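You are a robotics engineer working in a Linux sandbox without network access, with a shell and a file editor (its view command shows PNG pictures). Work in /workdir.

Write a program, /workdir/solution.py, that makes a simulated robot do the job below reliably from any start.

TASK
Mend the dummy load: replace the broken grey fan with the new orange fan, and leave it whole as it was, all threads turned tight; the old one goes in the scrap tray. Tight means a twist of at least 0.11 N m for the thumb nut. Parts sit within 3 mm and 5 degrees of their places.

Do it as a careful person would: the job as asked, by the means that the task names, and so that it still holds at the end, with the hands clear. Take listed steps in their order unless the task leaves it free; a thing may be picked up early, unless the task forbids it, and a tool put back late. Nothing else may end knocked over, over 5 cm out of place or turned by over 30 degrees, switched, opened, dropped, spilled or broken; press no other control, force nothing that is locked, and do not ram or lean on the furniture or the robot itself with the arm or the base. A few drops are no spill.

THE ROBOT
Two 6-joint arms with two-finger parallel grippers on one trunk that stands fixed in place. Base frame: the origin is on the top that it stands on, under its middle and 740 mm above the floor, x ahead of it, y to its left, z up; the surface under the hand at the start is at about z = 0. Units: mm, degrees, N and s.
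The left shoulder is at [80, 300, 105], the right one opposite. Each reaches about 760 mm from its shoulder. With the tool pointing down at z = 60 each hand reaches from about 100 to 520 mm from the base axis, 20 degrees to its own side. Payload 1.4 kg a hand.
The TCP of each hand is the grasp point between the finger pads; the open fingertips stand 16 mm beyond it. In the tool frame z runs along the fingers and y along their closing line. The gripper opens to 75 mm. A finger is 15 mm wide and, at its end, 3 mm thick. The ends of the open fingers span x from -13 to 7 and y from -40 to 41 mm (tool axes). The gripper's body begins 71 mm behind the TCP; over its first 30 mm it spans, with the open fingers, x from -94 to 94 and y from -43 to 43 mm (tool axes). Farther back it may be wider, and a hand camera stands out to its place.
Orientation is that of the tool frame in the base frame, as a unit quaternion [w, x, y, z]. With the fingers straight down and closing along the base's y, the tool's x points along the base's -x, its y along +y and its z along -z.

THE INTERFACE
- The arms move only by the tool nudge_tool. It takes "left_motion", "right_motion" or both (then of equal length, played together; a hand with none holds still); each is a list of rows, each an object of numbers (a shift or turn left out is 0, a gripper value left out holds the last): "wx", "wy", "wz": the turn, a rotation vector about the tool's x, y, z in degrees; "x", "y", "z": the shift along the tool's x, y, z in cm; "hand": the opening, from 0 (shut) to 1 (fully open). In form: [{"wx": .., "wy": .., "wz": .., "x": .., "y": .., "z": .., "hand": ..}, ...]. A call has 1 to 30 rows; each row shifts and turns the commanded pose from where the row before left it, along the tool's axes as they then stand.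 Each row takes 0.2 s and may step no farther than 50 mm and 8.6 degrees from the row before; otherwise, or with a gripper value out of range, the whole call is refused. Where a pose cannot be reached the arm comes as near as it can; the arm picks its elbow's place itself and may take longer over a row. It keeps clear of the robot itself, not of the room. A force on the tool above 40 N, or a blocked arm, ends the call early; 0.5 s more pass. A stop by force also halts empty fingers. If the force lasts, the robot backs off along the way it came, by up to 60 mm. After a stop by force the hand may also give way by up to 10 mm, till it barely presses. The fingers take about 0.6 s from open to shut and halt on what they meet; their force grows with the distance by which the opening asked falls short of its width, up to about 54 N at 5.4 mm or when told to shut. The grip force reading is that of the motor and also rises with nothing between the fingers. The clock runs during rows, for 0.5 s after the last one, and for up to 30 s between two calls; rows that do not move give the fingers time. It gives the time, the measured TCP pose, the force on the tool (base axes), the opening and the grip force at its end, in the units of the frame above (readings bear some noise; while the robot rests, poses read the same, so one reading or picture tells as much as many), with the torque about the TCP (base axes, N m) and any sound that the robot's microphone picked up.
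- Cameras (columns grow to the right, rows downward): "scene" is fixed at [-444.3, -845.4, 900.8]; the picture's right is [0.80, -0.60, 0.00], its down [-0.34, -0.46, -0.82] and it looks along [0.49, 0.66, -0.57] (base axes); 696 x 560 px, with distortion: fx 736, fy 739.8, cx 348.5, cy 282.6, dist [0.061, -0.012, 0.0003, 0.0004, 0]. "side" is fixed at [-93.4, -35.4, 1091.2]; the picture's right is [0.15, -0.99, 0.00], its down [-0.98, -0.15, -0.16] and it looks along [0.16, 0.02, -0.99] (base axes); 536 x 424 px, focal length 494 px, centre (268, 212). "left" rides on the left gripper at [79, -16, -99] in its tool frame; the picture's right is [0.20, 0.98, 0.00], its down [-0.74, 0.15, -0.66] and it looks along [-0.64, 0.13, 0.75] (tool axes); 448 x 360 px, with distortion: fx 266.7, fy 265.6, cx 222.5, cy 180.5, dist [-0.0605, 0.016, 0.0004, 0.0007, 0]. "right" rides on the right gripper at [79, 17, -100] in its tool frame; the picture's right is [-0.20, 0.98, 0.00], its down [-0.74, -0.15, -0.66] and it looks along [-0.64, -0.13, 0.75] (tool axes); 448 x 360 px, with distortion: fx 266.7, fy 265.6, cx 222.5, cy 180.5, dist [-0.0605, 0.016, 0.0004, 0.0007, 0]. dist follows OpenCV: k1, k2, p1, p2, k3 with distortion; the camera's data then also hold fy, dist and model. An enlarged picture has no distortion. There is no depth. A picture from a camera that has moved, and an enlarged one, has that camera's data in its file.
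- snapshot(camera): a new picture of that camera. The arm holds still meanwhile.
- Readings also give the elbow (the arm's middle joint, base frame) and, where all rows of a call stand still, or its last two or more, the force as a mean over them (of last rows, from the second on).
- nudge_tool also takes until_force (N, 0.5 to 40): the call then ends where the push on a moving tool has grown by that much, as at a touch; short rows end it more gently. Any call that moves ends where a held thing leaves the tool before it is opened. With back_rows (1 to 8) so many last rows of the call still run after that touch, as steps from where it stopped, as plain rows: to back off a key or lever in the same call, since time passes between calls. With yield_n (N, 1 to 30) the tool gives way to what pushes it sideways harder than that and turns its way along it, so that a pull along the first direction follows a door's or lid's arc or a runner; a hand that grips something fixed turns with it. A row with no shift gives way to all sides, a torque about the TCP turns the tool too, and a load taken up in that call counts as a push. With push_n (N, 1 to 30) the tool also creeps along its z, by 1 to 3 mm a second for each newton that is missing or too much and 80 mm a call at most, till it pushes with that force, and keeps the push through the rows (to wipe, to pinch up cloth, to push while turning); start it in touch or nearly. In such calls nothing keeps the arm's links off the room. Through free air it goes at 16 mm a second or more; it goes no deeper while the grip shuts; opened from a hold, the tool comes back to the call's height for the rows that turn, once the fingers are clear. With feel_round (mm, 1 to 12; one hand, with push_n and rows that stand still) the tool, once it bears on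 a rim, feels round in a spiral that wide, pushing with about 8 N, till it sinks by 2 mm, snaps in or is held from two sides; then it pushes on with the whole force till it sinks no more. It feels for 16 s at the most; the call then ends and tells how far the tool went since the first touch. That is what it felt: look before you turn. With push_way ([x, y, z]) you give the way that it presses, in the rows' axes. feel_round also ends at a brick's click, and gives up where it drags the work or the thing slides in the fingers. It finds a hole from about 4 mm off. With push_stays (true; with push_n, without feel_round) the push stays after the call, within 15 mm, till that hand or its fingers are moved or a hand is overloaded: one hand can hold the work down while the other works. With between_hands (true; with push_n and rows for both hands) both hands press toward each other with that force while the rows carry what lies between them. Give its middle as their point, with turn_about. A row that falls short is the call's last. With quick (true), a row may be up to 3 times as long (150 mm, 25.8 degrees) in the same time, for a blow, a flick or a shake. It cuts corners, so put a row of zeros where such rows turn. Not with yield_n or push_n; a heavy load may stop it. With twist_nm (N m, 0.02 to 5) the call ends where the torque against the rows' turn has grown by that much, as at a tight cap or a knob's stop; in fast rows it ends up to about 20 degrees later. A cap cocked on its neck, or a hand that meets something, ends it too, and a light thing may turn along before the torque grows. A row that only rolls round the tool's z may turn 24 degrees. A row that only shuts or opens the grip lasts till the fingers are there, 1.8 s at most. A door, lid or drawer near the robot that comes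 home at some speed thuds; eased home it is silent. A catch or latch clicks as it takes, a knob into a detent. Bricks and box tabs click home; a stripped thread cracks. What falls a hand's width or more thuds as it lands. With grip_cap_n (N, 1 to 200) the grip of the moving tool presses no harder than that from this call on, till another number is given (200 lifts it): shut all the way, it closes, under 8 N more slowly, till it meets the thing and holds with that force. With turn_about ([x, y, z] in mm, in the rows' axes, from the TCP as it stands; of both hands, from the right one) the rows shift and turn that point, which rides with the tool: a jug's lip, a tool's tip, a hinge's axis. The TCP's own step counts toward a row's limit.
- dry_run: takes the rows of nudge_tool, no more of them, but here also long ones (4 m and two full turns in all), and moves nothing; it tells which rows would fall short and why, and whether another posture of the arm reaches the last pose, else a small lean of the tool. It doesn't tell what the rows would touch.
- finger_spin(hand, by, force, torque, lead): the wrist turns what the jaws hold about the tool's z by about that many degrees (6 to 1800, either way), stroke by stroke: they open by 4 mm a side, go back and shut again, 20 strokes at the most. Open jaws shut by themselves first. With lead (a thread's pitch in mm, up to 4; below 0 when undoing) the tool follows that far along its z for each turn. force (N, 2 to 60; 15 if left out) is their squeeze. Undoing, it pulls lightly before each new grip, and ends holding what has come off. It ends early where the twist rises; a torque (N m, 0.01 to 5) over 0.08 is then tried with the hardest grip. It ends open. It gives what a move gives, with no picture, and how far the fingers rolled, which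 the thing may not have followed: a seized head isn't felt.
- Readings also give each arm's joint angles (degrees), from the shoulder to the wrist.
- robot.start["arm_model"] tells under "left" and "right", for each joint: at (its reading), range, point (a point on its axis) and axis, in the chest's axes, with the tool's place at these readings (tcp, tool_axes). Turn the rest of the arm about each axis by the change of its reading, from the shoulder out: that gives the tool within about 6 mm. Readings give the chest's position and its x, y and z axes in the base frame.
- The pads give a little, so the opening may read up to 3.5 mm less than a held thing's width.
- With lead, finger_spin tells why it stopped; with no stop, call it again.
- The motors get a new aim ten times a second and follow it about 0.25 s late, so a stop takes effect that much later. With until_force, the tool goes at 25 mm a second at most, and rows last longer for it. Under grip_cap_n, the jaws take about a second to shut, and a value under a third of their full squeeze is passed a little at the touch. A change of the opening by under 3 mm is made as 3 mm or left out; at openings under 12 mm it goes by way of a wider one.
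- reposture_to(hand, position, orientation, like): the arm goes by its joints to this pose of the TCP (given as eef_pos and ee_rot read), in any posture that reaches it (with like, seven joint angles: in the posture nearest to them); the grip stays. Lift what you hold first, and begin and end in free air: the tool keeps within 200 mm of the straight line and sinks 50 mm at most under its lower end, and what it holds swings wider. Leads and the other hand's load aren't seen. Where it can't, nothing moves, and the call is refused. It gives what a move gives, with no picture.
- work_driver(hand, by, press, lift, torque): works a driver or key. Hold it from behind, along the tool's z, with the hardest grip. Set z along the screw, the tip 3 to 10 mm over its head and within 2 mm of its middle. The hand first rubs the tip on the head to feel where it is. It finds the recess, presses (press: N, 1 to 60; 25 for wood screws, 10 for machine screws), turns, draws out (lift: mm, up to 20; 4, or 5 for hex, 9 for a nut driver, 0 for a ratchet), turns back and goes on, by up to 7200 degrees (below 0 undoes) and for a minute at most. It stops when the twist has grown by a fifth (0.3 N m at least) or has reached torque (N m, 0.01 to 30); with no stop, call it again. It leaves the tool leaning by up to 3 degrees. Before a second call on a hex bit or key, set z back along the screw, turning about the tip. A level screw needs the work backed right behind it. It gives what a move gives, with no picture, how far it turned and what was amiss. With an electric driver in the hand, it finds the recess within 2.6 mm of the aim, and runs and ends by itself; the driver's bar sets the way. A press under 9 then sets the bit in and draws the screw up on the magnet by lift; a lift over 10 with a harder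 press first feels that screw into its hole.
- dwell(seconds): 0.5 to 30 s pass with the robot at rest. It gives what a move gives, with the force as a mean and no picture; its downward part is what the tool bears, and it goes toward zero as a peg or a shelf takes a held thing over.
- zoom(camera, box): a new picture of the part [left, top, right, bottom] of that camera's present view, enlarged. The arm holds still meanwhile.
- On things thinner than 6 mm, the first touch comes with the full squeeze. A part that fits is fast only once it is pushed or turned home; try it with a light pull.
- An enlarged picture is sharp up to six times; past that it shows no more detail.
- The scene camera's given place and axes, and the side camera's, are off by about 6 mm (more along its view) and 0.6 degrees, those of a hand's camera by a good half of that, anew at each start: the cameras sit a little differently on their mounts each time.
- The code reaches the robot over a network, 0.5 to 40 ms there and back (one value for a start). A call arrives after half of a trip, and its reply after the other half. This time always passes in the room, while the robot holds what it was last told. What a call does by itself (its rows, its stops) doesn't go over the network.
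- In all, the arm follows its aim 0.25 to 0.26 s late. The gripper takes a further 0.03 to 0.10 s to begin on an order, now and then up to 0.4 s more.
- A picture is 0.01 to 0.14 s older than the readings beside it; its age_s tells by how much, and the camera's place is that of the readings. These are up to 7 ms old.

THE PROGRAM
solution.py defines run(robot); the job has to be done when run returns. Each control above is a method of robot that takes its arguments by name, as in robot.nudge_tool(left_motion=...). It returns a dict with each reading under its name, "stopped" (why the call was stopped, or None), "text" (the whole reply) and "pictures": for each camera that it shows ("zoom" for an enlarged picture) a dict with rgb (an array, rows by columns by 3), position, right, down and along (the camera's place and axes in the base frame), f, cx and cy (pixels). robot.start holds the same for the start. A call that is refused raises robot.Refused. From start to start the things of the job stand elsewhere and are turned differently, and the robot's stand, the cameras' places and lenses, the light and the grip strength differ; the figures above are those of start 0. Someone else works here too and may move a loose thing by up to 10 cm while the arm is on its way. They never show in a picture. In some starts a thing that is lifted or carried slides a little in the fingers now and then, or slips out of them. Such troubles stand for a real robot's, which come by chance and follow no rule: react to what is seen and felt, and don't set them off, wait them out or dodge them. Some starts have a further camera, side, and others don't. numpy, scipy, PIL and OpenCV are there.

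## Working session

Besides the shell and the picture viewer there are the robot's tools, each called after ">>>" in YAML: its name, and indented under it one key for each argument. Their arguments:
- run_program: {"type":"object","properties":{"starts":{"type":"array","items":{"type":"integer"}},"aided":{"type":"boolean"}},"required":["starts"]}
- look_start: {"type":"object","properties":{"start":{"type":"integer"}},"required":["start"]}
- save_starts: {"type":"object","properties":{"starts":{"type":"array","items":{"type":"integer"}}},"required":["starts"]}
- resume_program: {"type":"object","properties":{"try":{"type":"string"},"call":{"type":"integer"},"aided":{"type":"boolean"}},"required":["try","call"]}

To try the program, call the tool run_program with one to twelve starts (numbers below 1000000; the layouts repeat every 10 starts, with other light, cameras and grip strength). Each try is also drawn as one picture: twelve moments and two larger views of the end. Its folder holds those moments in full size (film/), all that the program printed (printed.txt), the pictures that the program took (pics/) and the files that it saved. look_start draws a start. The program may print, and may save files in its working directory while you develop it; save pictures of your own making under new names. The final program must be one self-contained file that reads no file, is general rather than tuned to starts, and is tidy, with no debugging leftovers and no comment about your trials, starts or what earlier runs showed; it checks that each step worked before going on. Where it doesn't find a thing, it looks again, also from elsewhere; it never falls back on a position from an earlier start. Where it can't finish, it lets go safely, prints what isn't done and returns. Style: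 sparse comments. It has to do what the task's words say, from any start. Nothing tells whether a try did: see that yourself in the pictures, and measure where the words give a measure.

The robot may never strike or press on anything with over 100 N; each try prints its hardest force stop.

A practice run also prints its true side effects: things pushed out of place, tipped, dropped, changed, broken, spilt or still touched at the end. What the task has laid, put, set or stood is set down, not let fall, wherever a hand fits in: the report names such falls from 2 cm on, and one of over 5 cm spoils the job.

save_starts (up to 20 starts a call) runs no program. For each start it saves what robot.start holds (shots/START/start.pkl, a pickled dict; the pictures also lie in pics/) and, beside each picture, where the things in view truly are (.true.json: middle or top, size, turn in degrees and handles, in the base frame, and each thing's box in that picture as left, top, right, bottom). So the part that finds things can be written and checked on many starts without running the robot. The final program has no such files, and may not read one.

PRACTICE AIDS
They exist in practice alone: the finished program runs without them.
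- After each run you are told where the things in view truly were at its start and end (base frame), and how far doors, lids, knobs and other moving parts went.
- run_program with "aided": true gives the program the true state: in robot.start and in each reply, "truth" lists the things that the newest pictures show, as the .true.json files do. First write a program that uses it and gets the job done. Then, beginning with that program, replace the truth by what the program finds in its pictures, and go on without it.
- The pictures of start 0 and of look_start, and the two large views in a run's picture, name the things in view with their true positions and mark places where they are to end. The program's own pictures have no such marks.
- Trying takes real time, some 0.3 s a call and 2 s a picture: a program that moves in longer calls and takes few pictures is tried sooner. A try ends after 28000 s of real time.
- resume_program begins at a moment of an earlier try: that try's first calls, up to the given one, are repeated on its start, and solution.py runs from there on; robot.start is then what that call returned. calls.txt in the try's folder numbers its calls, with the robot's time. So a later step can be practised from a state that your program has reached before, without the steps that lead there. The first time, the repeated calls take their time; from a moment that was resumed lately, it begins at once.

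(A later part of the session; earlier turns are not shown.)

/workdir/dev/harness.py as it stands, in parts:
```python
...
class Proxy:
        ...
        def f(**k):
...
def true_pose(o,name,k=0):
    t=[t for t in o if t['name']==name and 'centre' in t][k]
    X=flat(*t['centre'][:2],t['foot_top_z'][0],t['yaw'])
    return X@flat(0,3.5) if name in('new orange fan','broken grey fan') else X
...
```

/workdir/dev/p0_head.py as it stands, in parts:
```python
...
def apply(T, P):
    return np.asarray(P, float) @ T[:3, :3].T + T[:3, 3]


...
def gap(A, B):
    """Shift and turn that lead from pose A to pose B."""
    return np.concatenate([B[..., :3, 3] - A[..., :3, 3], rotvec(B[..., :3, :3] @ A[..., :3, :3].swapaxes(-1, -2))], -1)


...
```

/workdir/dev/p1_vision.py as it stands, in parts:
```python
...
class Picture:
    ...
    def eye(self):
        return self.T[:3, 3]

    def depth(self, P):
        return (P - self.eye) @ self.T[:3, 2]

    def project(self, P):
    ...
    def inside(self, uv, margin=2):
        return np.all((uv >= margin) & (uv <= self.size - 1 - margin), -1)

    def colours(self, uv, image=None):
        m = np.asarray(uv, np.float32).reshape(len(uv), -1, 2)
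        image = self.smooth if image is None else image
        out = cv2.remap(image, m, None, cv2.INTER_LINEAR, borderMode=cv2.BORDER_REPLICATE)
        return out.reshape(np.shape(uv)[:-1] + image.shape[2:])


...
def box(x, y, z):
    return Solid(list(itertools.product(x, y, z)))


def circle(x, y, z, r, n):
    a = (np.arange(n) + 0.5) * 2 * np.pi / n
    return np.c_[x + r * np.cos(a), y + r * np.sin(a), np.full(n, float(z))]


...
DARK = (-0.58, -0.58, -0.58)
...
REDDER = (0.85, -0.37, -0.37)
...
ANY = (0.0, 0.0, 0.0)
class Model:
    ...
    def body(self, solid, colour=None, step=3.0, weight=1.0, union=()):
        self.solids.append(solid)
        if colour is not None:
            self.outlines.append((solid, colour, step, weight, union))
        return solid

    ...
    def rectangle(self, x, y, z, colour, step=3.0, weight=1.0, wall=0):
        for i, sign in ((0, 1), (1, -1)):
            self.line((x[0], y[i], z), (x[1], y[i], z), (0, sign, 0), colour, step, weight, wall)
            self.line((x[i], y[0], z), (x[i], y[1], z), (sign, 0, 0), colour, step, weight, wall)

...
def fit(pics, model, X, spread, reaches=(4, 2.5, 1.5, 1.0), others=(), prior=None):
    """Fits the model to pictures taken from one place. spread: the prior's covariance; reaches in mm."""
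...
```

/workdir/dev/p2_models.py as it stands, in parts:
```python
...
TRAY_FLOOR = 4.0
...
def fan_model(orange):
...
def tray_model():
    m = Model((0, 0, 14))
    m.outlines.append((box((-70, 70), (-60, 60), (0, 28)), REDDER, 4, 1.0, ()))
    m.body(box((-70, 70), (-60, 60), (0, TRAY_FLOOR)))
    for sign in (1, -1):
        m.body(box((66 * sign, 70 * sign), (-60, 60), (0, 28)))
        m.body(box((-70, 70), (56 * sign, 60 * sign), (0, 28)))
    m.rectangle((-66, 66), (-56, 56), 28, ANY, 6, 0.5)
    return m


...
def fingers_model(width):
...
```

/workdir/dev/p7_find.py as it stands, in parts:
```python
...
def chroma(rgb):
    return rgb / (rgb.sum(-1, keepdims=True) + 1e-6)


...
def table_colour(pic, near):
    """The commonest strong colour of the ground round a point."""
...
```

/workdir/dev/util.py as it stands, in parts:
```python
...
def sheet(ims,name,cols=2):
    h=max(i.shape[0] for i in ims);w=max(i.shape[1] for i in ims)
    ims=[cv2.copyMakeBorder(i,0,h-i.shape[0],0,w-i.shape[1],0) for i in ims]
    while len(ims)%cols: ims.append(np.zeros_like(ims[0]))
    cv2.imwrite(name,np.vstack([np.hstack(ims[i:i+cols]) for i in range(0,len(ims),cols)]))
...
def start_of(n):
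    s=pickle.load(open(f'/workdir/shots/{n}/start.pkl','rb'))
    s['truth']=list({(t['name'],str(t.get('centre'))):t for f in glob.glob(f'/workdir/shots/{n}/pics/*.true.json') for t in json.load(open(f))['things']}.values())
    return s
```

```bash
cd /workdir; cat dev/util.py; ls runs/014_start18 runs/014_start18/fits | tail -40; tail -30 runs/014_start18/moves.txt | cut -c1-330; cat shots/18/pics/*left*.true.json | head -80
```

```text
import pickle, glob, json, time, sys
np.set_printoptions(precision=2,suppress=True,linewidth=200)
def overlay(pic,items,z=2):
    im=cv2.resize(np.clip(pic.rgb,0,255).astype(np.uint8)[:,:,::-1],None,fx=z,fy=z,interpolation=cv2.INTER_CUBIC).copy()
    for it in items:
        model,X=it[:2]; others=it[2] if len(it)>2 else ()
        E,uv,n=in_picture(pic,model.edges(X,pic.eye,others),X)
        if not len(E): continue
        off,clear=find_edges(pic,E,uv,n,2)
        for p,o,c in zip(uv,off,clear):
            q=((p+.5)*z-.5)*16
            cv2.circle(im,(int(q[0]),int(q[1])),18,(0,255,255) if (abs(o)<1 and c>.3) else (255,0,255),-1,cv2.LINE_AA,4)
    return im
def sheet(ims,name,cols=2):
    h=max(i.shape[0] for i in ims);w=max(i.shape[1] for i in ims)
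    ims=[cv2.copyMakeBorder(i,0,h-i.shape[0],0,w-i.shape[1],0) for i in ims]
    while len(ims)%cols: ims.append(np.zeros_like(ims[0]))
    cv2.imwrite(name,np.vstack([np.hstack(ims[i:i+cols]) for i in range(0,len(ims),cols)]))
def true_pose(o,name,k=0):
    t=[t for t in o['truth'] if t['name']==name and 'centre' in t][k]
    X=flat(*t['centre'][:2],t['foot_top_z'][0],t['yaw'])
    return X@flat(0,3.5) if name in('new orange fan','broken grey fan') else X
def rpose(o,h):
    q=o[h+'_ee_rot']; return pose(o[h+'_eef_pos'],Rotation.from_quat([q[1],q[2],q[3],q[0]]).as_matrix())
def calib(s,h):
    p=Picture(s['pictures'][h]); p.T=inv(rpose(s,h))@p.T; M=fingers_model(75)
    f=max((fit([p],M,X,[3]*3+[.3]*3,(4,3,2,1),prior=np.eye(4)) for X in sweep(p,M,[np.eye(4)],10)),key=lambda f:f.share)
    return inv(f.X)@p.T

def start_of(n):
    s=pickle.load(open(f'/workdir/shots/{n}/start.pkl','rb'))
    s['truth']=list({(t['name'],str(t.get('centre'))):t for f in glob.glob(f'/workdir/shots/{n}/pics/*.true.json') for t in json.load(open(f))['things']}.values())
    return s
0141_039_in_hand.jpg
0141_039_in_hand.pkl
0147_040_measure.jpg
0147_040_measure.pkl
0149_041_measure.jpg
0149_041_measure.pkl
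0151_042_measure.jpg
0151_042_measure.pkl
0153_043_measure.jpg
0153_043_measure.pkl
0156_044_measure.jpg
0156_044_measure.pkl
0159_045_in_hand.jpg
0159_045_in_hand.pkl
0160_046_measure.jpg
0160_046_measure.pkl
0162_047_in_hand.jpg
0162_047_in_hand.pkl
0165_048_in_hand.jpg
0165_048_in_hand.pkl
0171_049_measure.jpg
0171_049_measure.pkl
0179_050_measure.jpg
0179_050_measure.pkl
0181_051_measure.jpg
0181_051_measure.pkl
0185_052_measure.jpg
0185_052_measure.pkl
0188_053_measure.jpg
0188_053_measure.pkl
0191_054_in_hand.jpg
0191_054_in_hand.pkl
0192_055_measure.jpg
0192_055_measure.pkl
0194_056_in_hand.jpg
0194_056_in_hand.pkl
0197_057_in_hand.jpg
0197_057_in_hand.pkl
0198_058_measure.jpg
0198_058_measure.pkl
#170 t=246.4 nudge_tool right rows=4 {} p=[330.2, -362.7, 56.2] q=[-11.2, 9.6, 0.0, 109.5, 57.9, 89.1, -15.4] F=[0.0, 0.2, -1.3] M=[0.02, -0.06, -0.03] w=60.6 g=0.1 {}
    fit fits/0171_049_measure share=0.88 n=200 d=[-0.43 -0.5  -0.6  -0.55  0.27  0.23] sd=[0.12 0.05 0.22 0.21 0.2  0.16] cpu=0.1
  done 4 park guard wall 524 cpu 7 dum[184,-133,41]y-45t0 ora[261,52,13]y66t0 fan[329,-360,8]y-89t0 thu[268,-223,12]y89t0 thu[245,-282,12]y49t0 gre[181,-135,61]y-45t0 scr[172,184,14]y-89t0
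#172 t=247.2 reposture_to left rows=0 {} p=[396.9, 293.7, 121.1] q=[0.6, 24.8, 0.0, 75.2, 80.3, 89.2, 0.8] F=[0.3, -0.6, 0.5] M=[-0.01, -0.01, 0.02] w=74.9 g=0.1 {}
#173 t=248.3 nudge_tool left rows=3 {} p=[397.1, 294.2, 145.9] q=[0.5, 25.3, 0.0, 68.8, 85.9, 89.2, 0.8] F=[-3.3, 1.1, -2.6] M=[0.01, -0.01, 0.03] w=74.9 g=0.0 {}
#176 t=251.6 nudge_tool right rows=13 {} p=[241.0, -385.0, 161.9] q=[-24.9, -7.8, 0.0, 103.0, 82.4, 89.1, -4.2] F=[1.1, -0.9, 1.5] M=[-0.03, -0.04, 0.01] w=60.6 g=0.0 {}
#177 t=258.4 nudge_tool left rows=30 {} p=[172.9, -116.5, 124.0] q=[69.5, 32.3, 0.0, 63.3, 84.2, 89.9, 114.1] F=[-1.0, 3.9, -2.5] M=[-0.05, -0.01, -0.05] w=74.9 g=0.0 {}
#178 t=259.7 nudge_tool left rows=4 {} p=[174.7, -129.3, 116.7] q=[69.8, 35.8, 0.0, 59.4, 84.6, 89.9, 114.5] F=[-1.9, 4.6, -1.8] M=[-0.04, 0.06, -0.01] w=74.9 g=0.0 {}
    fit fits/0179_050_measure share=0.80 n=464 d=[9.22 2.01 4.45 0.13 0.36 2.1 ] sd=[0.06 0.07 0.11 0.08 0.08 0.05] cpu=0.5
#180 t=261.6 nudge_tool left rows=4 {} p=[184.4, -130.8, 99.7] q=[68.7, 36.5, 0.0, 62.1, 81.5, 89.7, 115.1] F=[-0.9, 0.0, 1.0] M=[0.08, -0.01, -0.03] w=74.9 g=0.1 {}
    fit fits/0181_051_measure share=0.75 n=431 d=[ 1.63 -0.13 -0.27  0.13  0.2   0.39] sd=[0.05 0.06 0.09 0.07 0.07 0.05] cpu=0.1
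#182 t=262.7 nudge_tool left rows=2 {} p=[185.5, -131.1, 98.5] q=[68.7, 36.6, 0.0, 62.2, 81.3, 90.0, 115.5] F=[0.3, 0.5, 0.3] M=[-0.02, 0.0, 0.0] w=74.9 g=0.1 {}
#183 t=263.6 nudge_tool left rows=2 {} p=[186.2, -130.7, 98.2] q=[68.7, 36.6, 0.0, 62.2, 81.4, 90.2, 115.7] F=[0.0, 0.6, 0.0] M=[-0.02, 0.08, 0.0] w=74.9 g=0.1 {}
#184 t=264.9 nudge_tool left rows=4 {} p=[185.3, -126.2, 70.3] q=[68.3, 36.6, 0.0, 68.7, 76.1, 89.6, 114.9] F=[0.5, -1.6, 5.6] M=[-0.06, -0.13, 0.05] w=74.9 g=0.0 {}
    fit fits/0185_052_measure share=0.77 n=412 d=[ 0.36 -0.33  0.31 -0.03  0.04  0.01] sd=[0.05 0.06 0.08 0.07 0.06 0.05] cpu=0.0
#186 t=265.9 nudge_tool left rows=2 {} p=[185.9, -130.7, 71.6] q=[68.2, 36.6, 0.0, 68.4, 75.2, 89.1, 114.5] F=[-1.1, 2.5, -1.5] M=[0.01, -0.02, -0.01] w=74.9 g=0.1 {}
#187 t=266.8 nudge_tool left rows=2 {} p=[186.5, -131.5, 73.6] q=[68.2, 36.5, 0.0, 68.2, 75.3, 89.0, 114.3] F=[-1.2, 0.1, -1.0] M=[0.0, -0.03, 0.0] w=74.9 g=0.1 {}
    fit fits/0188_053_measure share=0.77 n=410 d=[ 0.56 -0.06  1.02 -0.05  0.07  0.15] sd=[0.05 0.06 0.08 0.07 0.07 0.05] cpu=0.0
#189 t=268.1 nudge_tool left rows=1 {'grip_cap_n': 40} p=[186.5, -131.5, 73.8] q=[68.2, 36.5, 0.0, 68.1, 75.3, 89.0, 114.3] F=[0.0, 0.3, 1.1] M=[-0.01, -0.03, 0.01] w=59.5 g=36.2 {}
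#190 t=269.3 nudge_tool left rows=3 {} p=[186.5, -131.1, 82.1] q=[68.2, 36.5, 0.0, 66.3, 77.2, 89.0, 114.2] F=[-0.2, 1.4, -2.2] M=[-0.04, -0.03, -0.02] w=59.5 g=36.4 {}
    fit fits/0191_054_in_hand share=0.70 n=181 d=[-0.11 -0.06  0.05  0.14  0.21 -0.38] sd=[0.08 0.11 0.15 0.23 0.22 0.18] cpu=0.0
    fit fits/0192_055_measure share=0.93 n=206 d=[ 0.55 -0.02  0.8  -0.02  0.13  0.06] sd=[0.18 0.19 0.12 0.18 0.16 0.06] cpu=0.0
  pull 7 8.407427439394468 8.028074119138708 [-0.2, 1.4, -2.2] dum[184,-133,41]y-45t0 ora[261,52,13]y66t0 fan[329,-360,8]y-89t0 thu[268,-223,12]y89t0 thu[245,-282,12]y49t0 gre[182,-136,69]y-46t0 scr[172,184,14]y-89t0
#193 t=271.4 nudge_tool left rows=8 {} p=[186.2, -130.0, 119.4] q=[68.2, 36.9, 0.0, 57.0, 85.9, 89.0, 114.6] F=[-1.5, 4.8, -2.9] M=[-0.08, -0.05, -0.02] w=59.5 g=36.3 {}
    fit fits/0194_056_in_hand share=0.72 n=181 d=[ 0.01  0.05 -0.03  0.08  0.01  0.01] sd=[0.07 0.12 0.15 0.28 0.24 0.19] cpu=0.0
#195 t=278.2 nudge_tool left rows=30 {} p=[172.2, 191.5, 81.8] q=[39.7, -13.6, 0.0, 126.7, 68.8, 89.6, 13.8] F=[-0.1, 0.4, -0.1] M=[0.03, 0.06, 0.05] w=59.5 g=36.7 {}
#196 t=279.5 nudge_tool left rows=4 {} p=[174.9, 190.1, 68.3] q=[39.6, -12.6, 0.0, 129.1, 65.2, 89.6, 13.6] F=[-0.9, -0.3, -0.9] M=[0.01, -0.01, 0.05] w=59.5 g=36.2 {}
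    fit fits/0197_057_in_hand share=0.87 n=184 d=[-0.06  0.05 -3.1  -0.64 -0.76  0.  ] sd=[0.09 0.06 0.13 0.23 0.18 0.14] cpu=0.0
    fit fits/0198_058_measure share=0.41 n=138 d=[-5.79  1.44 -2.73  0.04  0.19 -0.36] sd=[0.13 0.13 0.27 0.34 0.3  0.16] cpu=0.6
  dum[184,-133,41]y-45t0 ora[261,52,13]y66t0 fan[329,-360,8]y-89t0 thu[268,-223,12]y89t0 thu[245,-282,12]y49t0 gre[173,187,57]y-118t1 scr[172,184,14]y-89t0
{"time_s": 0.0, "things": [{"name": "dummy load", "centre": [184.0, -133.0, 41.0], "size": [170.0, 120.0, 82.0], "yaw": -45.0, "tilt": 0, "foot_top_z": [0.0, 82.0]}, {"name": "new orange fan", "centre": [261.0, 52.0, 13.0], "size": [60.0, 67.0, 25.0], "yaw": 66.0, "tilt": 0, "foot_top_z": [0.0, 25.0]}, {"name": "white fan guard", "centre": [184.0, -133.0, 81.0], "size": [60.0, 60.0, 15.0], "yaw": -45.0, "tilt": 0, "foot_top_z": [73.0, 88.0]}, {"name": "thumb nut", "centre": [149.0, -133.0, 88.0], "size": [21.0, 21.0, 24.0], "yaw": -45.0, "tilt": 0, "foot_top_z": [76.0, 100.0]}, {"name": "thumb nut", "centre": [219.0, -133.0, 88.0], "size": [21.0, 21.0, 24.0], "yaw": -45.0, "tilt": 0, "foot_top_z": [76.0, 100.0]}, {"name": "broken grey fan", "centre": [182.0, -136.0, 61.0], "size": [60.0, 67.0, 25.0], "yaw": -45.0, "tilt": 0, "foot_top_z": [48.0, 73.0]}, {"name": "scrap tray", "top": [172.0, 184.0, 4.0], "size": [132.0, 112.0], "yaw": -89.0}, {"name": "scrap tray", "centre": [172.0, 184.0, 14.0], "size": [140.0, 120.0, 28.0], "yaw": -89.0, "tilt": 0, "foot_top_z": [0.0, 28.0]}, {"name": "fan leaflet", "centre": [452.0, -41.0, 133.0], "size": [420.0, 193.0, 265.0], "yaw": -98.0, "tilt": 0, "foot_top_z": [0.0, 265.0], "box": [-8, 9, 87, 230]}]}
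```

```bash
cd /workdir; cat > dev/t.py <<'E'
def load_fit(path):
    d=pickle.load(open(path,'rb'))
    pics=[]
    for p in d['pics']:
        q=Picture.__new__(Picture); q.rgb=p['rgb'].astype(np.float32); q.size=np.array(q.rgb.shape[1::-1]); q.T=p['T'];q.f=p['f'];q.c=p['c'];q.dist=p['dist'];q.smooth=cv2.GaussianBlur(q.rgb,(0,0),.7); pics.append(q)
    d['pics']=pics; return d
d=load_fit('runs/014_start18/fits/0198_058_measure.pkl')
p=d['pics'][0]
a=cv2.resize(p.rgb.astype(np.uint8)[:,:,::-1],None,fx=2,fy=2,interpolation=cv2.INTER_CUBIC)
sheet([a,cv2.imread('runs/014_start18/fits/0198_058_measure.jpg')],'v/a.png')
E
dev/mk dev/t.py; sed -n '/^def load_fit/,/return d/p' dev/t.py >> dev/util.py
```

```text
(no output)
```

View /workdir/v/a.png

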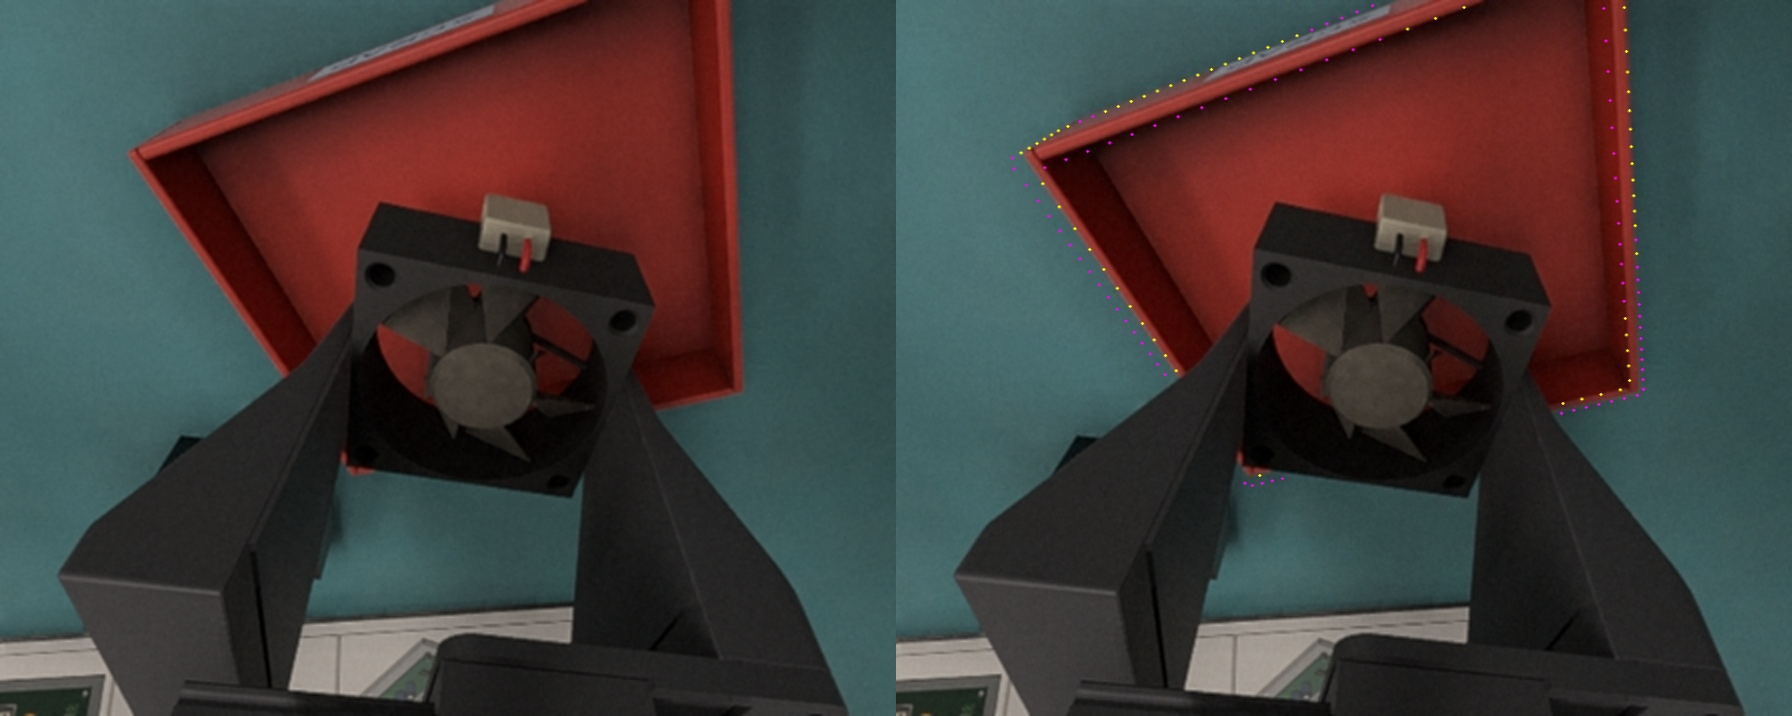

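```bash
cd /workdir; cat > dev/t.py <<'E'
d=load_fit('runs/014_start18/fits/0198_058_measure.pkl')
p=d['pics'][0]
def tray(a,b,h,t):
    m = Model((0, 0, 14))
    m.outlines.append((box((-a, a), (-b, b), (0, h)), REDDER, 4, 1.0, ()))
    m.body(box((-a, a), (-b, b), (0, TRAY_FLOOR)))
    for sign in (1, -1):
        m.body(box(((a-t) * sign, a * sign), (-b, b), (0, h)))
        m.body(box((-a, a), ((b-t) * sign, b * sign), (0, h)))
    m.rectangle((-a+t, a-t), (-b+t, b-t), h, DARK, 6, 0.5)
    return m
oth=[(fingers_model(59.5),d['others'][0]),(fan_model(False),d['others'][1])]
res=[]
for o in (0,1,1.5,2,2.5,3):
  for h in (26,28):
    for t in (1.5,2,2.5,3):
        M=tray(70-o,60-o,h,t); f=fit([p],M,d['X'],d['spread'],(4,3,2,1.5,1),oth,d['guess'])
        res.append((round(f.share,2),o,h,t,gap(d['guess'],f.X).round(1)))
for r in sorted(res,key=lambda r:-r[0])[:8]: print(r)
# start pictures that show the tray
ims=[]
for n in range(20):
    s=start_of(n)
    if not any(t['name']=='scrap tray' for t in s['truth']): continue
    X=true_pose(s,'scrap tray')
    for h in('left','right'):
        q=Picture(s['pictures'][h]); uv=q.project(apply(X,tray(70,60,28,2).points))
        if q.inside(uv).mean()>.7 and q.depth(X[:3,3])>30: ims.append(cv2.resize(q.rgb.astype(np.uint8)[:,:,::-1],None,fx=1.3,fy=1.3)); print(n,h)
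if ims: sheet(ims[:6],'v/a.png',3)
E
dev/mk dev/t.py
```

```text
(np.float64(0.93), 0, 28, 3, array([-5.2,  2.3, -6.3,  0.6,  0.3, -1.2]))
(np.float64(0.91), 0, 26, 3, array([-5.3,  2.3, -4.3,  0.6,  0.3, -1.2]))
(np.float64(0.91), 1, 28, 2.5, array([-6.1,  2.7, -4.5,  0.7,  0.5, -1.3]))
(np.float64(0.91), 1, 28, 3, array([-6.3,  2.7, -4.2,  0.6,  0.1, -1.2]))
(np.float64(0.89), 1, 26, 3, array([-6.4,  2.6, -2.2,  0.6,  0.1, -1.3]))
(np.float64(0.83), 0, 26, 2.5, array([-4.9,  2.3, -4.6,  0.5,  0.5, -1.3]))
(np.float64(0.83), 1, 26, 2.5, array([-6. ,  2.6, -2.5,  0.5,  0.3, -1.3]))
(np.float64(0.81), 3, 26, 2.5, array([-6.5,  3.4,  1.2, -0.1,  0.3, -1.1]))
5 left
15 left
```

```bash
cd /workdir; python3 - <<'E'
import re
p='dev/p2_models.py'; s=open(p).read()
s=s.replace('''        m.body(box((66 * sign, 70 * sign), (-60, 60), (0, 28)))
        m.body(box((-70, 70), (56 * sign, 60 * sign), (0, 28)))
    m.rectangle((-66, 66), (-56, 56), 28, ANY, 6, 0.5)''','''        m.body(box((67 * sign, 70 * sign), (-60, 60), (0, 28)))
        m.body(box((-70, 70), (57 * sign, 60 * sign), (0, 28)))
    m.rectangle((-67, 67), (-57, 57), 28, DARK, 6, 0.5)''')
open(p,'w').write(s)
E
grep -n "fit\|#1[0-2] \|#[0-9] " runs/014_start11/moves.txt | cut -c1-260; cat > dev/t.py <<'E'
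ims=[]
for n in ('0011_003_measure','0012_004_look_on_load'):
    f=glob.glob(f'runs/014_start11/fits/{n[:8]}*.jpg')[0]; ims.append(cv2.imread(f))
sheet(ims,'v/a.png')
E
dev/mk dev/t.py
```

```text
1:#1 t=0.8 reposture_to left rows=0 {} p=[305.4, 294.5, 129.3] q=[0.7, 4.0, 0.0, 99.5, 76.8, 89.4, 0.9] F=[0.2, -0.3, 0.1] M=[-0.03, -0.02, 0.03] w=75.0 g=0.1 {}
2:#2 t=1.8 nudge_tool left rows=2 {} p=[305.7, 295.1, 143.7] q=[0.6, 4.4, 0.0, 95.9, 80.2, 89.4, 0.8] F=[-2.5, 0.6, -1.9] M=[0.03, -0.02, 0.09] w=75.0 g=0.0 {}
3:#5 t=6.9 nudge_tool left rows=22 {} p=[209.8, 59.4, 135.0] q=[58.2, 12.3, 0.0, 88.7, 79.2, 90.1, -0.4] F=[1.5, -2.5, 1.9] M=[0.03, 0.01, 0.0] w=35.1 g=0.1 {}
4:    fit fits/0006_001_measure share=0.87 n=446 d=[-4.23 -0.62  0.61 -0.28  0.71 -1.27] sd=[0.04 0.06 0.14 0.07 0.06 0.07] cpu=1.1
5:#7 t=9.2 nudge_tool left rows=3 {} p=[205.7, 58.7, 124.0] q=[58.5, 12.0, 0.0, 91.5, 76.7, 89.0, -1.3] F=[1.7, -2.2, 1.3] M=[0.06, 0.0, 0.02] w=35.1 g=0.0 {}
6:    fit fits/0008_002_measure share=0.89 n=454 d=[-1.46 -1.09  0.37 -0.22  0.14 -0.18] sd=[0.03 0.05 0.11 0.05 0.05 0.06] cpu=0.0
7:#9 t=10.4 nudge_tool left rows=3 {} p=[204.7, 58.1, 107.8] q=[58.7, 11.7, 0.0, 95.6, 72.6, 89.1, -0.9] F=[1.4, -1.4, 1.5] M=[-0.04, 0.03, -0.03] w=35.1 g=0.0 {}
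8:#10 t=12.3 nudge_tool left rows=7 {'quick': True} p=[203.7, 58.3, 108.8] q=[67.0, -2.2, 0.0, 110.2, 71.5, 88.8, -110.4] F=[1.0, -2.8, 0.8] M=[0.05, -0.04, 0.02] w=35.1 g=0.0 {}
9:    fit fits/0011_003_measure share=0.72 n=472 d=[ 1.13 -0.91  0.02 -0.35 -0.01 -0.54] sd=[0.08 0.05 0.12 0.06 0.07 0.07] cpu=0.2
10:    fit fits/0012_004_look_on_load share=0.16 n=61 d=[-0.06  0.13  0.56 -0.02  0.01 -0.01] sd=[0.28 0.19 0.52 0.68 0.65 1.5 ] cpu=0.1
```

View /workdir/v/a.png

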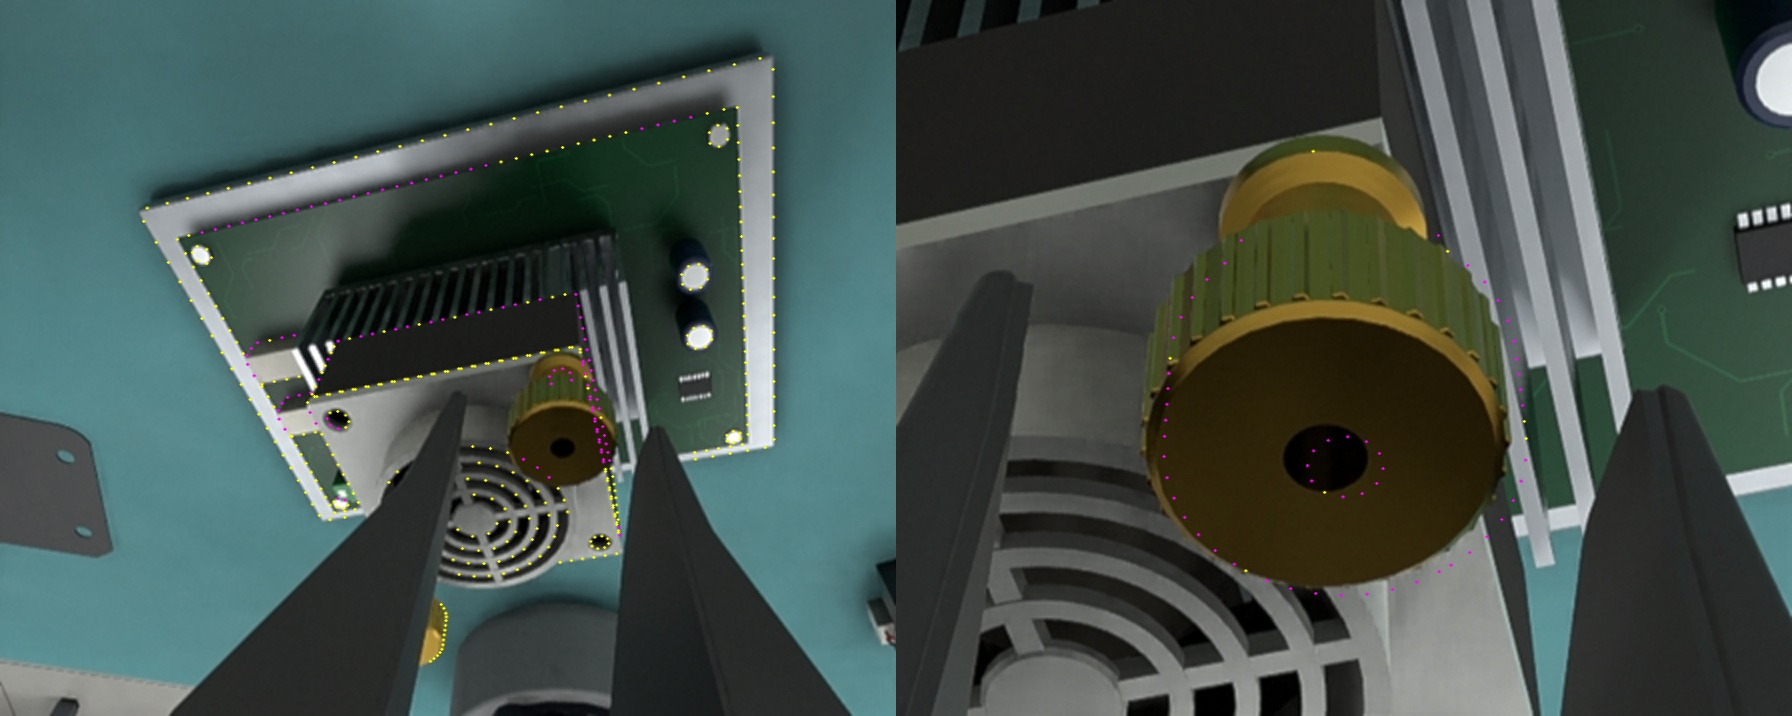

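```bash
cd /workdir; ls runs/014_start11/pics; for f in runs/014_start11/pics/*.json; do echo $f; cat $f | cut -c1-420; echo; done | tail -24; cat runs/014_start11/calls.txt | cut -c1-200
```

```text
000_left.json
000_left.png
000_right.json
000_right.png
000_scene.json
000_scene.png
000_side.json
000_side.png
003_left.json
003_left.png
004_zoom.json
004_zoom.png
007_zoom.json
007_zoom.png
009_zoom.json
009_zoom.png
013_zoom.json
013_zoom.png
014_zoom.json
014_zoom.png
015_left.json
015_left.png
runs/014_start11/pics/000_side.json
{"position": [-112.1, -6.2, 1043.3], "right": [0.2284, -0.9736, 0.0], "down": [-0.9515, -0.2232, -0.2118], "along": [0.2062, 0.0484, -0.9773], "f": 537.9, "cx": 268.0, "cy": 212.0, "age_s": 0.086}

runs/014_start11/pics/003_left.json
{"position": [227.9, 279.5, 243.2], "right": [-0.2059, 0.9785, -0.008], "down": [0.7451, 0.162, 0.647], "along": [0.6344, 0.1273, -0.7625], "f": 266.7, "cx": 222.5, "cy": 180.5, "fy": 265.6, "dist": [-0.0605, 0.016, 0.0004, 0.0007, 0], "model": "radial", "age_s": 0.102}

runs/014_start11/pics/004_zoom.json
{"position": [227.8, 279.5, 243.3], "right": [-0.2059, 0.9785, -0.0077], "down": [0.7458, 0.162, 0.6462], "along": [0.6335, 0.1273, -0.7632], "f": 531.4, "cx": 233.5, "cy": 188.5, "age_s": 0.099}

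runs/014_start11/pics/007_zoom.json
{"position": [155.1, 117.9, 233.9], "right": [0.7301, 0.6833, 0.0026], "down": [0.5153, -0.5532, 0.6545], "along": [0.4487, -0.4766, -0.756], "f": 292.2, "cx": 226.8, "cy": 208.8, "age_s": 0.086}

runs/014_start11/pics/009_zoom.json
{"position": [154.1, 118.9, 223.5], "right": [0.7448, 0.667, -0.0164], "down": [0.5146, -0.5587, 0.6505], "along": [0.4247, -0.4929, -0.7594], "f": 439.3, "cx": 226.9, "cy": 310.5, "age_s": 0.095}

runs/014_start11/pics/013_zoom.json
{"position": [283.8, 79.1, 205.9], "right": [0.2427, -0.9701, 0.0101], "down": [-0.7204, -0.1733, 0.6717], "along": [-0.6497, -0.1703, -0.7408], "f": 348.2, "cx": 273.4, "cy": 249.0, "age_s": 0.097}

runs/014_start11/pics/014_zoom.json
{"position": [284.1, 77.0, 205.8], "right": [0.2265, -0.9739, 0.0101], "down": [-0.723, -0.1612, 0.6718], "along": [-0.6526, -0.1595, -0.7407], "f": 1153.0, "cx": 200.0, "cy": 312.6, "age_s": 0.107}

runs/014_start11/pics/015_left.json
{"position": [284.2, 76.7, 205.7], "right": [0.2235, -0.9747, 0.0101], "down": [-0.7237, -0.159, 0.6715], "along": [-0.6529, -0.1574, -0.7409], "f": 266.7, "cx": 222.5, "cy": 180.5, "fy": 265.6, "dist": [-0.0605, 0.016, 0.0004, 0.0007, 0], "model": "radial", "age_s": 0.104}

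1 0.8 s reposture_to
2 1.8 s nudge_tool
3 1.8 s snapshot
4 1.8 s zoom
5 6.9 s nudge_tool
6 7.0 s zoom
7 9.2 s nudge_tool
8 9.2 s zoom
9 10.4 s nudge_tool
10 12.3 s nudge_tool
11 12.4 s zoom
12 12.6 s zoom
13 12.7 s snapshot
```

```bash
cd /workdir; cat > dev/t.py <<'E'
ims=[]
for n in range(10,20):
    s=start_of(n); ims.append(cv2.resize(np.asarray(s['pictures']['scene']['rgb'])[:,:,::-1],(480,386),interpolation=cv2.INTER_AREA))
    cv2.putText(ims[-1],f"{n} {'side' in s['pictures']}",(5,20),0,.7,(0,0,255),2)
sheet(ims,'v/a.png',4)
for n in range(20):
    s=start_of(n); out=[]
    for cam in ('scene','side'):
        if cam not in s['pictures']: continue
        p=Picture(s['pictures'][cam]); 
        out.append(f"{cam} {p.size} f={p.f[0]:.0f} at {p.eye.round()} table {table_colour(p,np.array([200,100]))}")
    print(n,*out)
E
dev/mk dev/t.py
```

```text
0 scene [696 560] f=736 at [-444. -845.  901.] table [0.25 0.38 0.37] side [536 424] f=494 at [ -93.  -35. 1091.] table [0.25 0.38 0.38]
1 scene [696 560] f=682 at [-275. -351.  872.] table [0.25 0.38 0.37] side [536 424] f=500 at [ 314.  104. 1056.] table [0.24 0.38 0.38]
2 scene [696 560] f=736 at [ 625. 1296.  982.] table [0.24 0.38 0.38] side [536 424] f=449 at [343. 167. 984.] table [0.26 0.38 0.37]
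3 scene [696 560] f=736 at [-222. -272.  771.] table [0.27 0.39 0.35] side [536 424] f=556 at [ 462. 1208.  335.] table [0.25 0.38 0.37]
4 scene [696 560] f=736 at [1001.  632. 1204.] table [0.24 0.38 0.38] side [536 424] f=582 at [ 665. 1431.  553.] table [0.25 0.38 0.37]
5 scene [696 560] f=736 at [-511. -381.  923.] table [0.25 0.38 0.38] side [536 424] f=582 at [1047. 1235.  580.] table [0.24 0.37 0.39]
6 scene [696 560] f=736 at [-524. -800.  796.] table [0.23 0.37 0.4 ] side [536 424] f=512 at [-125.  116.  982.] table [0.23 0.37 0.39]
7 scene [696 560] f=726 at [-689. -104.  945.] table [0.24 0.38 0.38] side [536 424] f=582 at [ 228.  705. 1381.] table [0.24 0.38 0.39]
8 scene [696 560] f=736 at [-273.  870.  872.] table [0.24 0.38 0.39] side [536 424] f=582 at [-55.  91. 992.] table [0.24 0.38 0.38]
9 scene [696 560] f=705 at [ -70. -618.  708.] table [0.24 0.38 0.38] side [536 424] f=582 at [ -42. -122. 1043.] table [0.24 0.38 0.39]
10 scene [696 560] f=736 at [-198. -628. 1218.] table [0.24 0.37 0.39] side [536 424] f=582 at [-114.  192. 1085.] table [0.24 0.37 0.39]
11 scene [696 560] f=736 at [-609. -679.  867.] table [0.25 0.38 0.37] side [536 424] f=538 at [-112.   -6. 1043.] table [0.24 0.38 0.38]
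12 scene [696 560] f=736 at [-189. -898.  817.] table [0.25 0.38 0.37] side [536 424] f=426 at [ 395. -204.  966.] table [0.25 0.38 0.37]
13 scene [696 560] f=652 at [ 171. 1106.  641.] table [0.25 0.38 0.37] side [536 424] f=553 at [ 450.   70. 1115.] table [0.24 0.38 0.38]
14 scene [696 560] f=580 at [448. 853. 891.] table [0.25 0.38 0.37] side [536 424] f=582 at [ 520. 1469.  541.] table [0.25 0.38 0.38]
15 scene [696 560] f=705 at [591. 919. 777.] table [0.24 0.38 0.38] side [536 424] f=582 at [ 937. 1824. 1567.] table [0.26 0.38 0.36]
16 scene [696 560] f=736 at [-680. 1041. 1055.] table [0.23 0.37 0.4 ] side [536 424] f=502 at [-90.  91. 997.] table [0.24 0.37 0.38]
17 scene [696 560] f=509 at [-519.  127.  644.] table [0.23 0.38 0.39] side [536 424] f=541 at [ 608.   74. 1044.] table [0.25 0.38 0.38]
18 scene [696 560] f=674 at [-144.  649.  623.] table [0.25 0.38 0.38] side [536 424] f=548 at [-66. -35. 994.] table [0.24 0.37 0.38]
19 scene [696 560] f=719 at [ -50. -664.  648.] table [0.24 0.38 0.39] side [536 424] f=582 at [-975. 1217.  598.] table [0.25 0.37 0.38]
```

View /workdir/v/a.png

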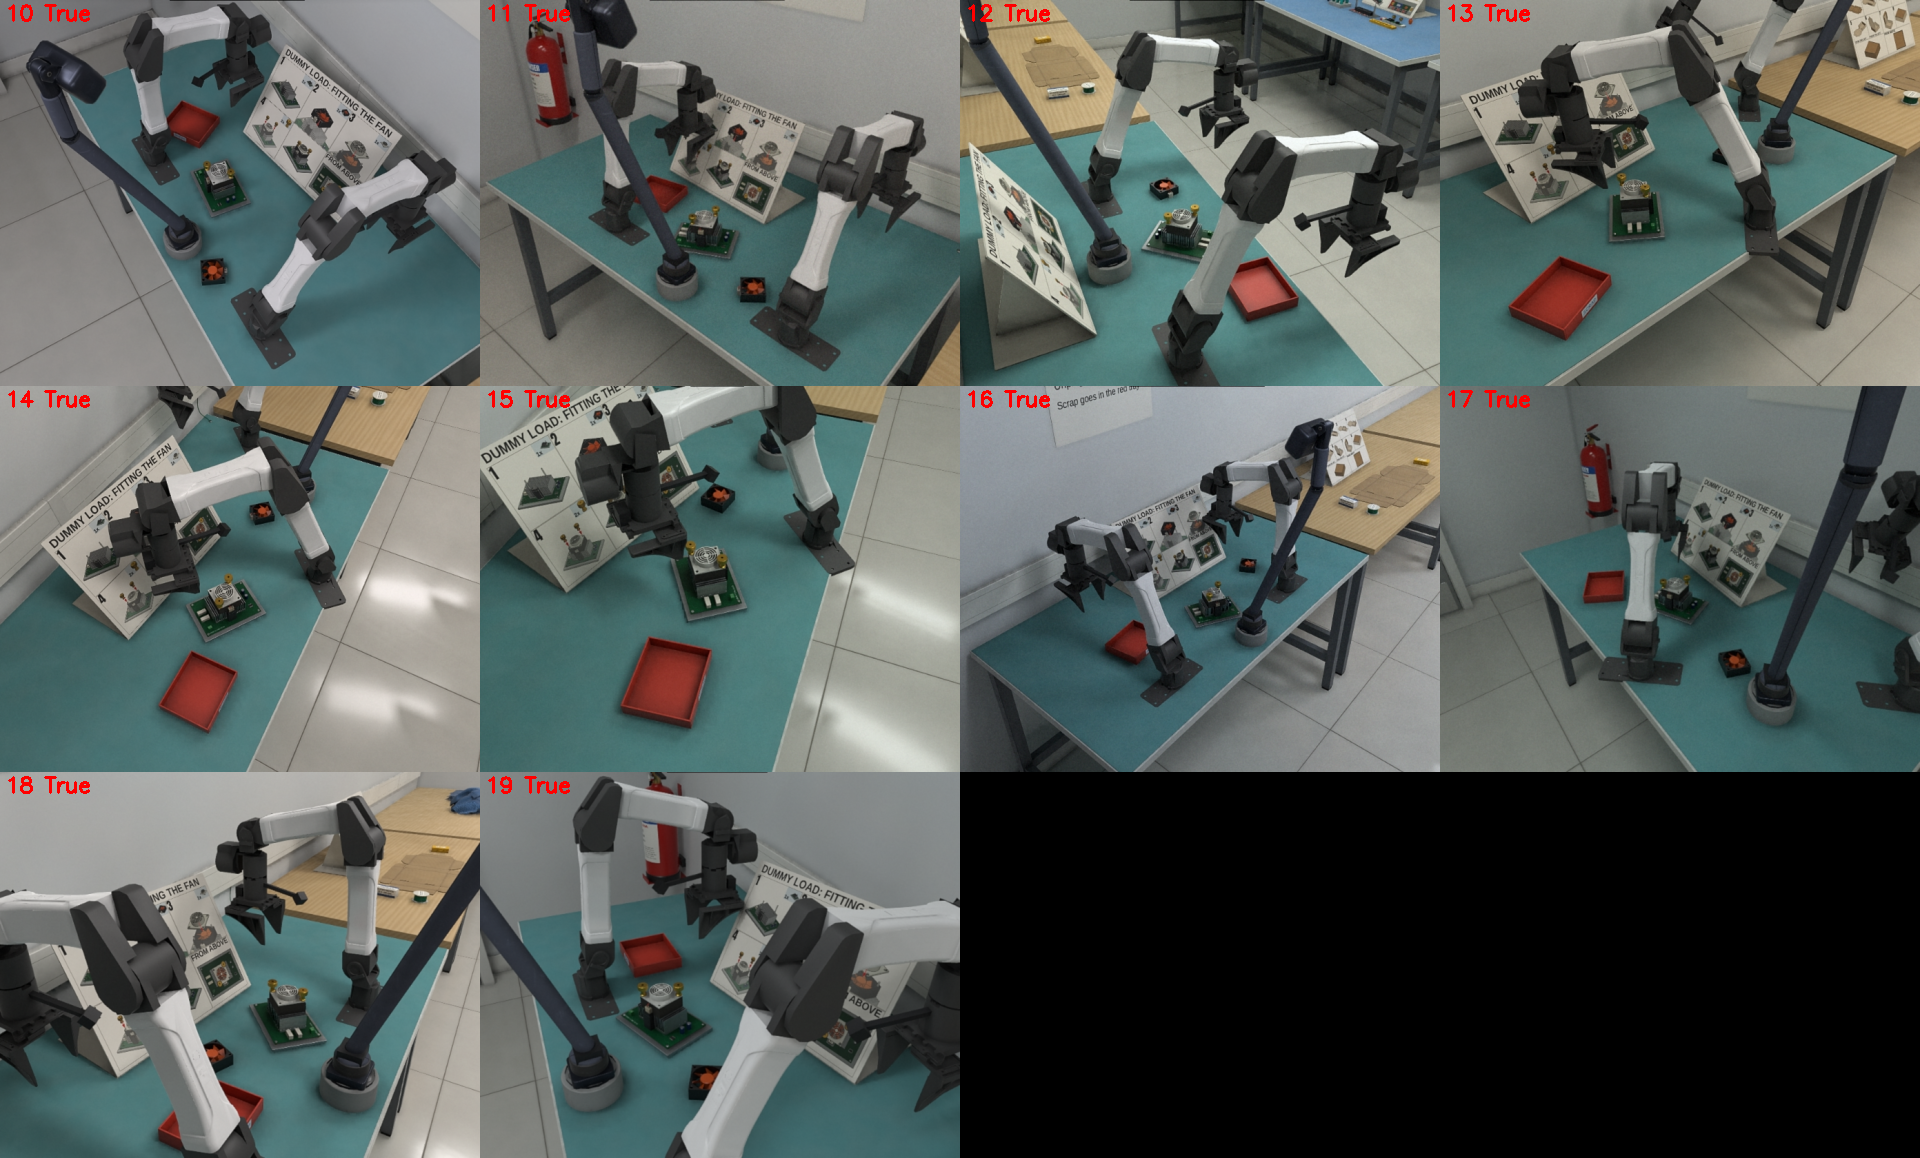

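```bash
cd /workdir; cat > dev/t.py <<'E'
import matplotlib
E
python3 -c "import matplotlib" 2>&1; cat > dev/t.py <<'E'
pts={'hub':('new orange fan',circle(0,0,22,8,8)),'blade':('new orange fan',circle(0,0,18,20,16)),'tray':('scrap tray',circle(0,0,4,30,12)),'board':('dummy load',np.array([(x,y,13.5) for x in(-60,60) for y in(-35,35)]+[(x,42,13.5) for x in (-30,0,30)])),'nut':('dummy load',np.array([(25,25,95),(-25,-25,95)]))}
# per picture: hue/saturation of the saturated pixels near each thing
for key,(name,P) in pts.items():
    rows=[]
    for n in range(20):
        s=start_of(n); X=true_pose(s,name)
        for cam in('scene','side'):
            p=Picture(s['pictures'][cam]); uv=p.project(apply(X,P))
            if not p.inside(uv,10).all(): continue
            g=(uv[:,None]+np.array(list(itertools.product(range(-6,7),repeat=2)))).reshape(-1,1,2)
            c=p.colours(g)[:,0]; ch=chroma(c)
            m={'hub':ch[:,0]>.5,'blade':ch[:,0]>.5,'tray':ch[:,0]>.5,'board':(ch[:,1]>.45)&(ch[:,1]-ch[:,2]>.1),'nut':(ch[:,2]<.2)&(ch[:,0]>.35)}[key]
            if m.sum()>15: rows.append(np.r_[np.median(ch[m],0),np.median(c[m].sum(1)),np.median((c[m,1]-c[m,2])/(c[m,0]-c[m,2]+1e-3))])
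    rows=np.array(rows); print(key,len(rows)); print(np.percentile(rows,[0,10,50,90,100],axis=0))
E
dev/mk dev/t.py
```

```text
Traceback (most recent call last):
  File "<string>", line 1, in <module>
    import matplotlib
ModuleNotFoundError: No module named 'matplotlib'
hub 39
[[  0.51   0.25   0.12  80.25   0.21]
 [  0.55   0.26   0.13 126.83   0.23]
 [  0.59   0.26   0.14 179.05   0.26]
 [  0.61   0.27   0.18 215.12   0.27]
 [  0.63   0.28   0.21 274.79   0.28]]
blade 39
[[  0.51   0.25   0.12  93.32   0.21]
 [  0.54   0.26   0.13 110.43   0.24]
 [  0.6    0.26   0.14 145.85   0.26]
 [  0.61   0.27   0.18 183.71   0.27]
 [  0.63   0.28   0.21 251.88   0.28]]
tray 37
[[  0.51   0.2    0.15 128.48   0.06]
 [  0.57   0.2    0.16 169.09   0.07]
 [  0.62   0.21   0.17 215.92   0.09]
 [  0.64   0.23   0.2  268.83   0.1 ]
 [  0.65   0.26   0.24 374.78   0.12]]
board 39
[[  0.13   0.46   0.28  57.06  -3.61]
 [  0.16   0.47   0.3   68.13  -2.62]
 [  0.19   0.5    0.31  87.55  -1.63]
 [  0.23   0.53   0.32 110.71  -1.2 ]
 [  0.23   0.56   0.34 115.64  -0.92]]
nut 39
[[  0.43   0.36   0.14 140.95   0.65]
 [  0.44   0.37   0.15 163.86   0.68]
 [  0.46   0.38   0.16 208.25   0.73]
 [  0.47   0.39   0.18 290.8    0.8 ]
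 [  0.47   0.4    0.18 450.97   0.84]]
```

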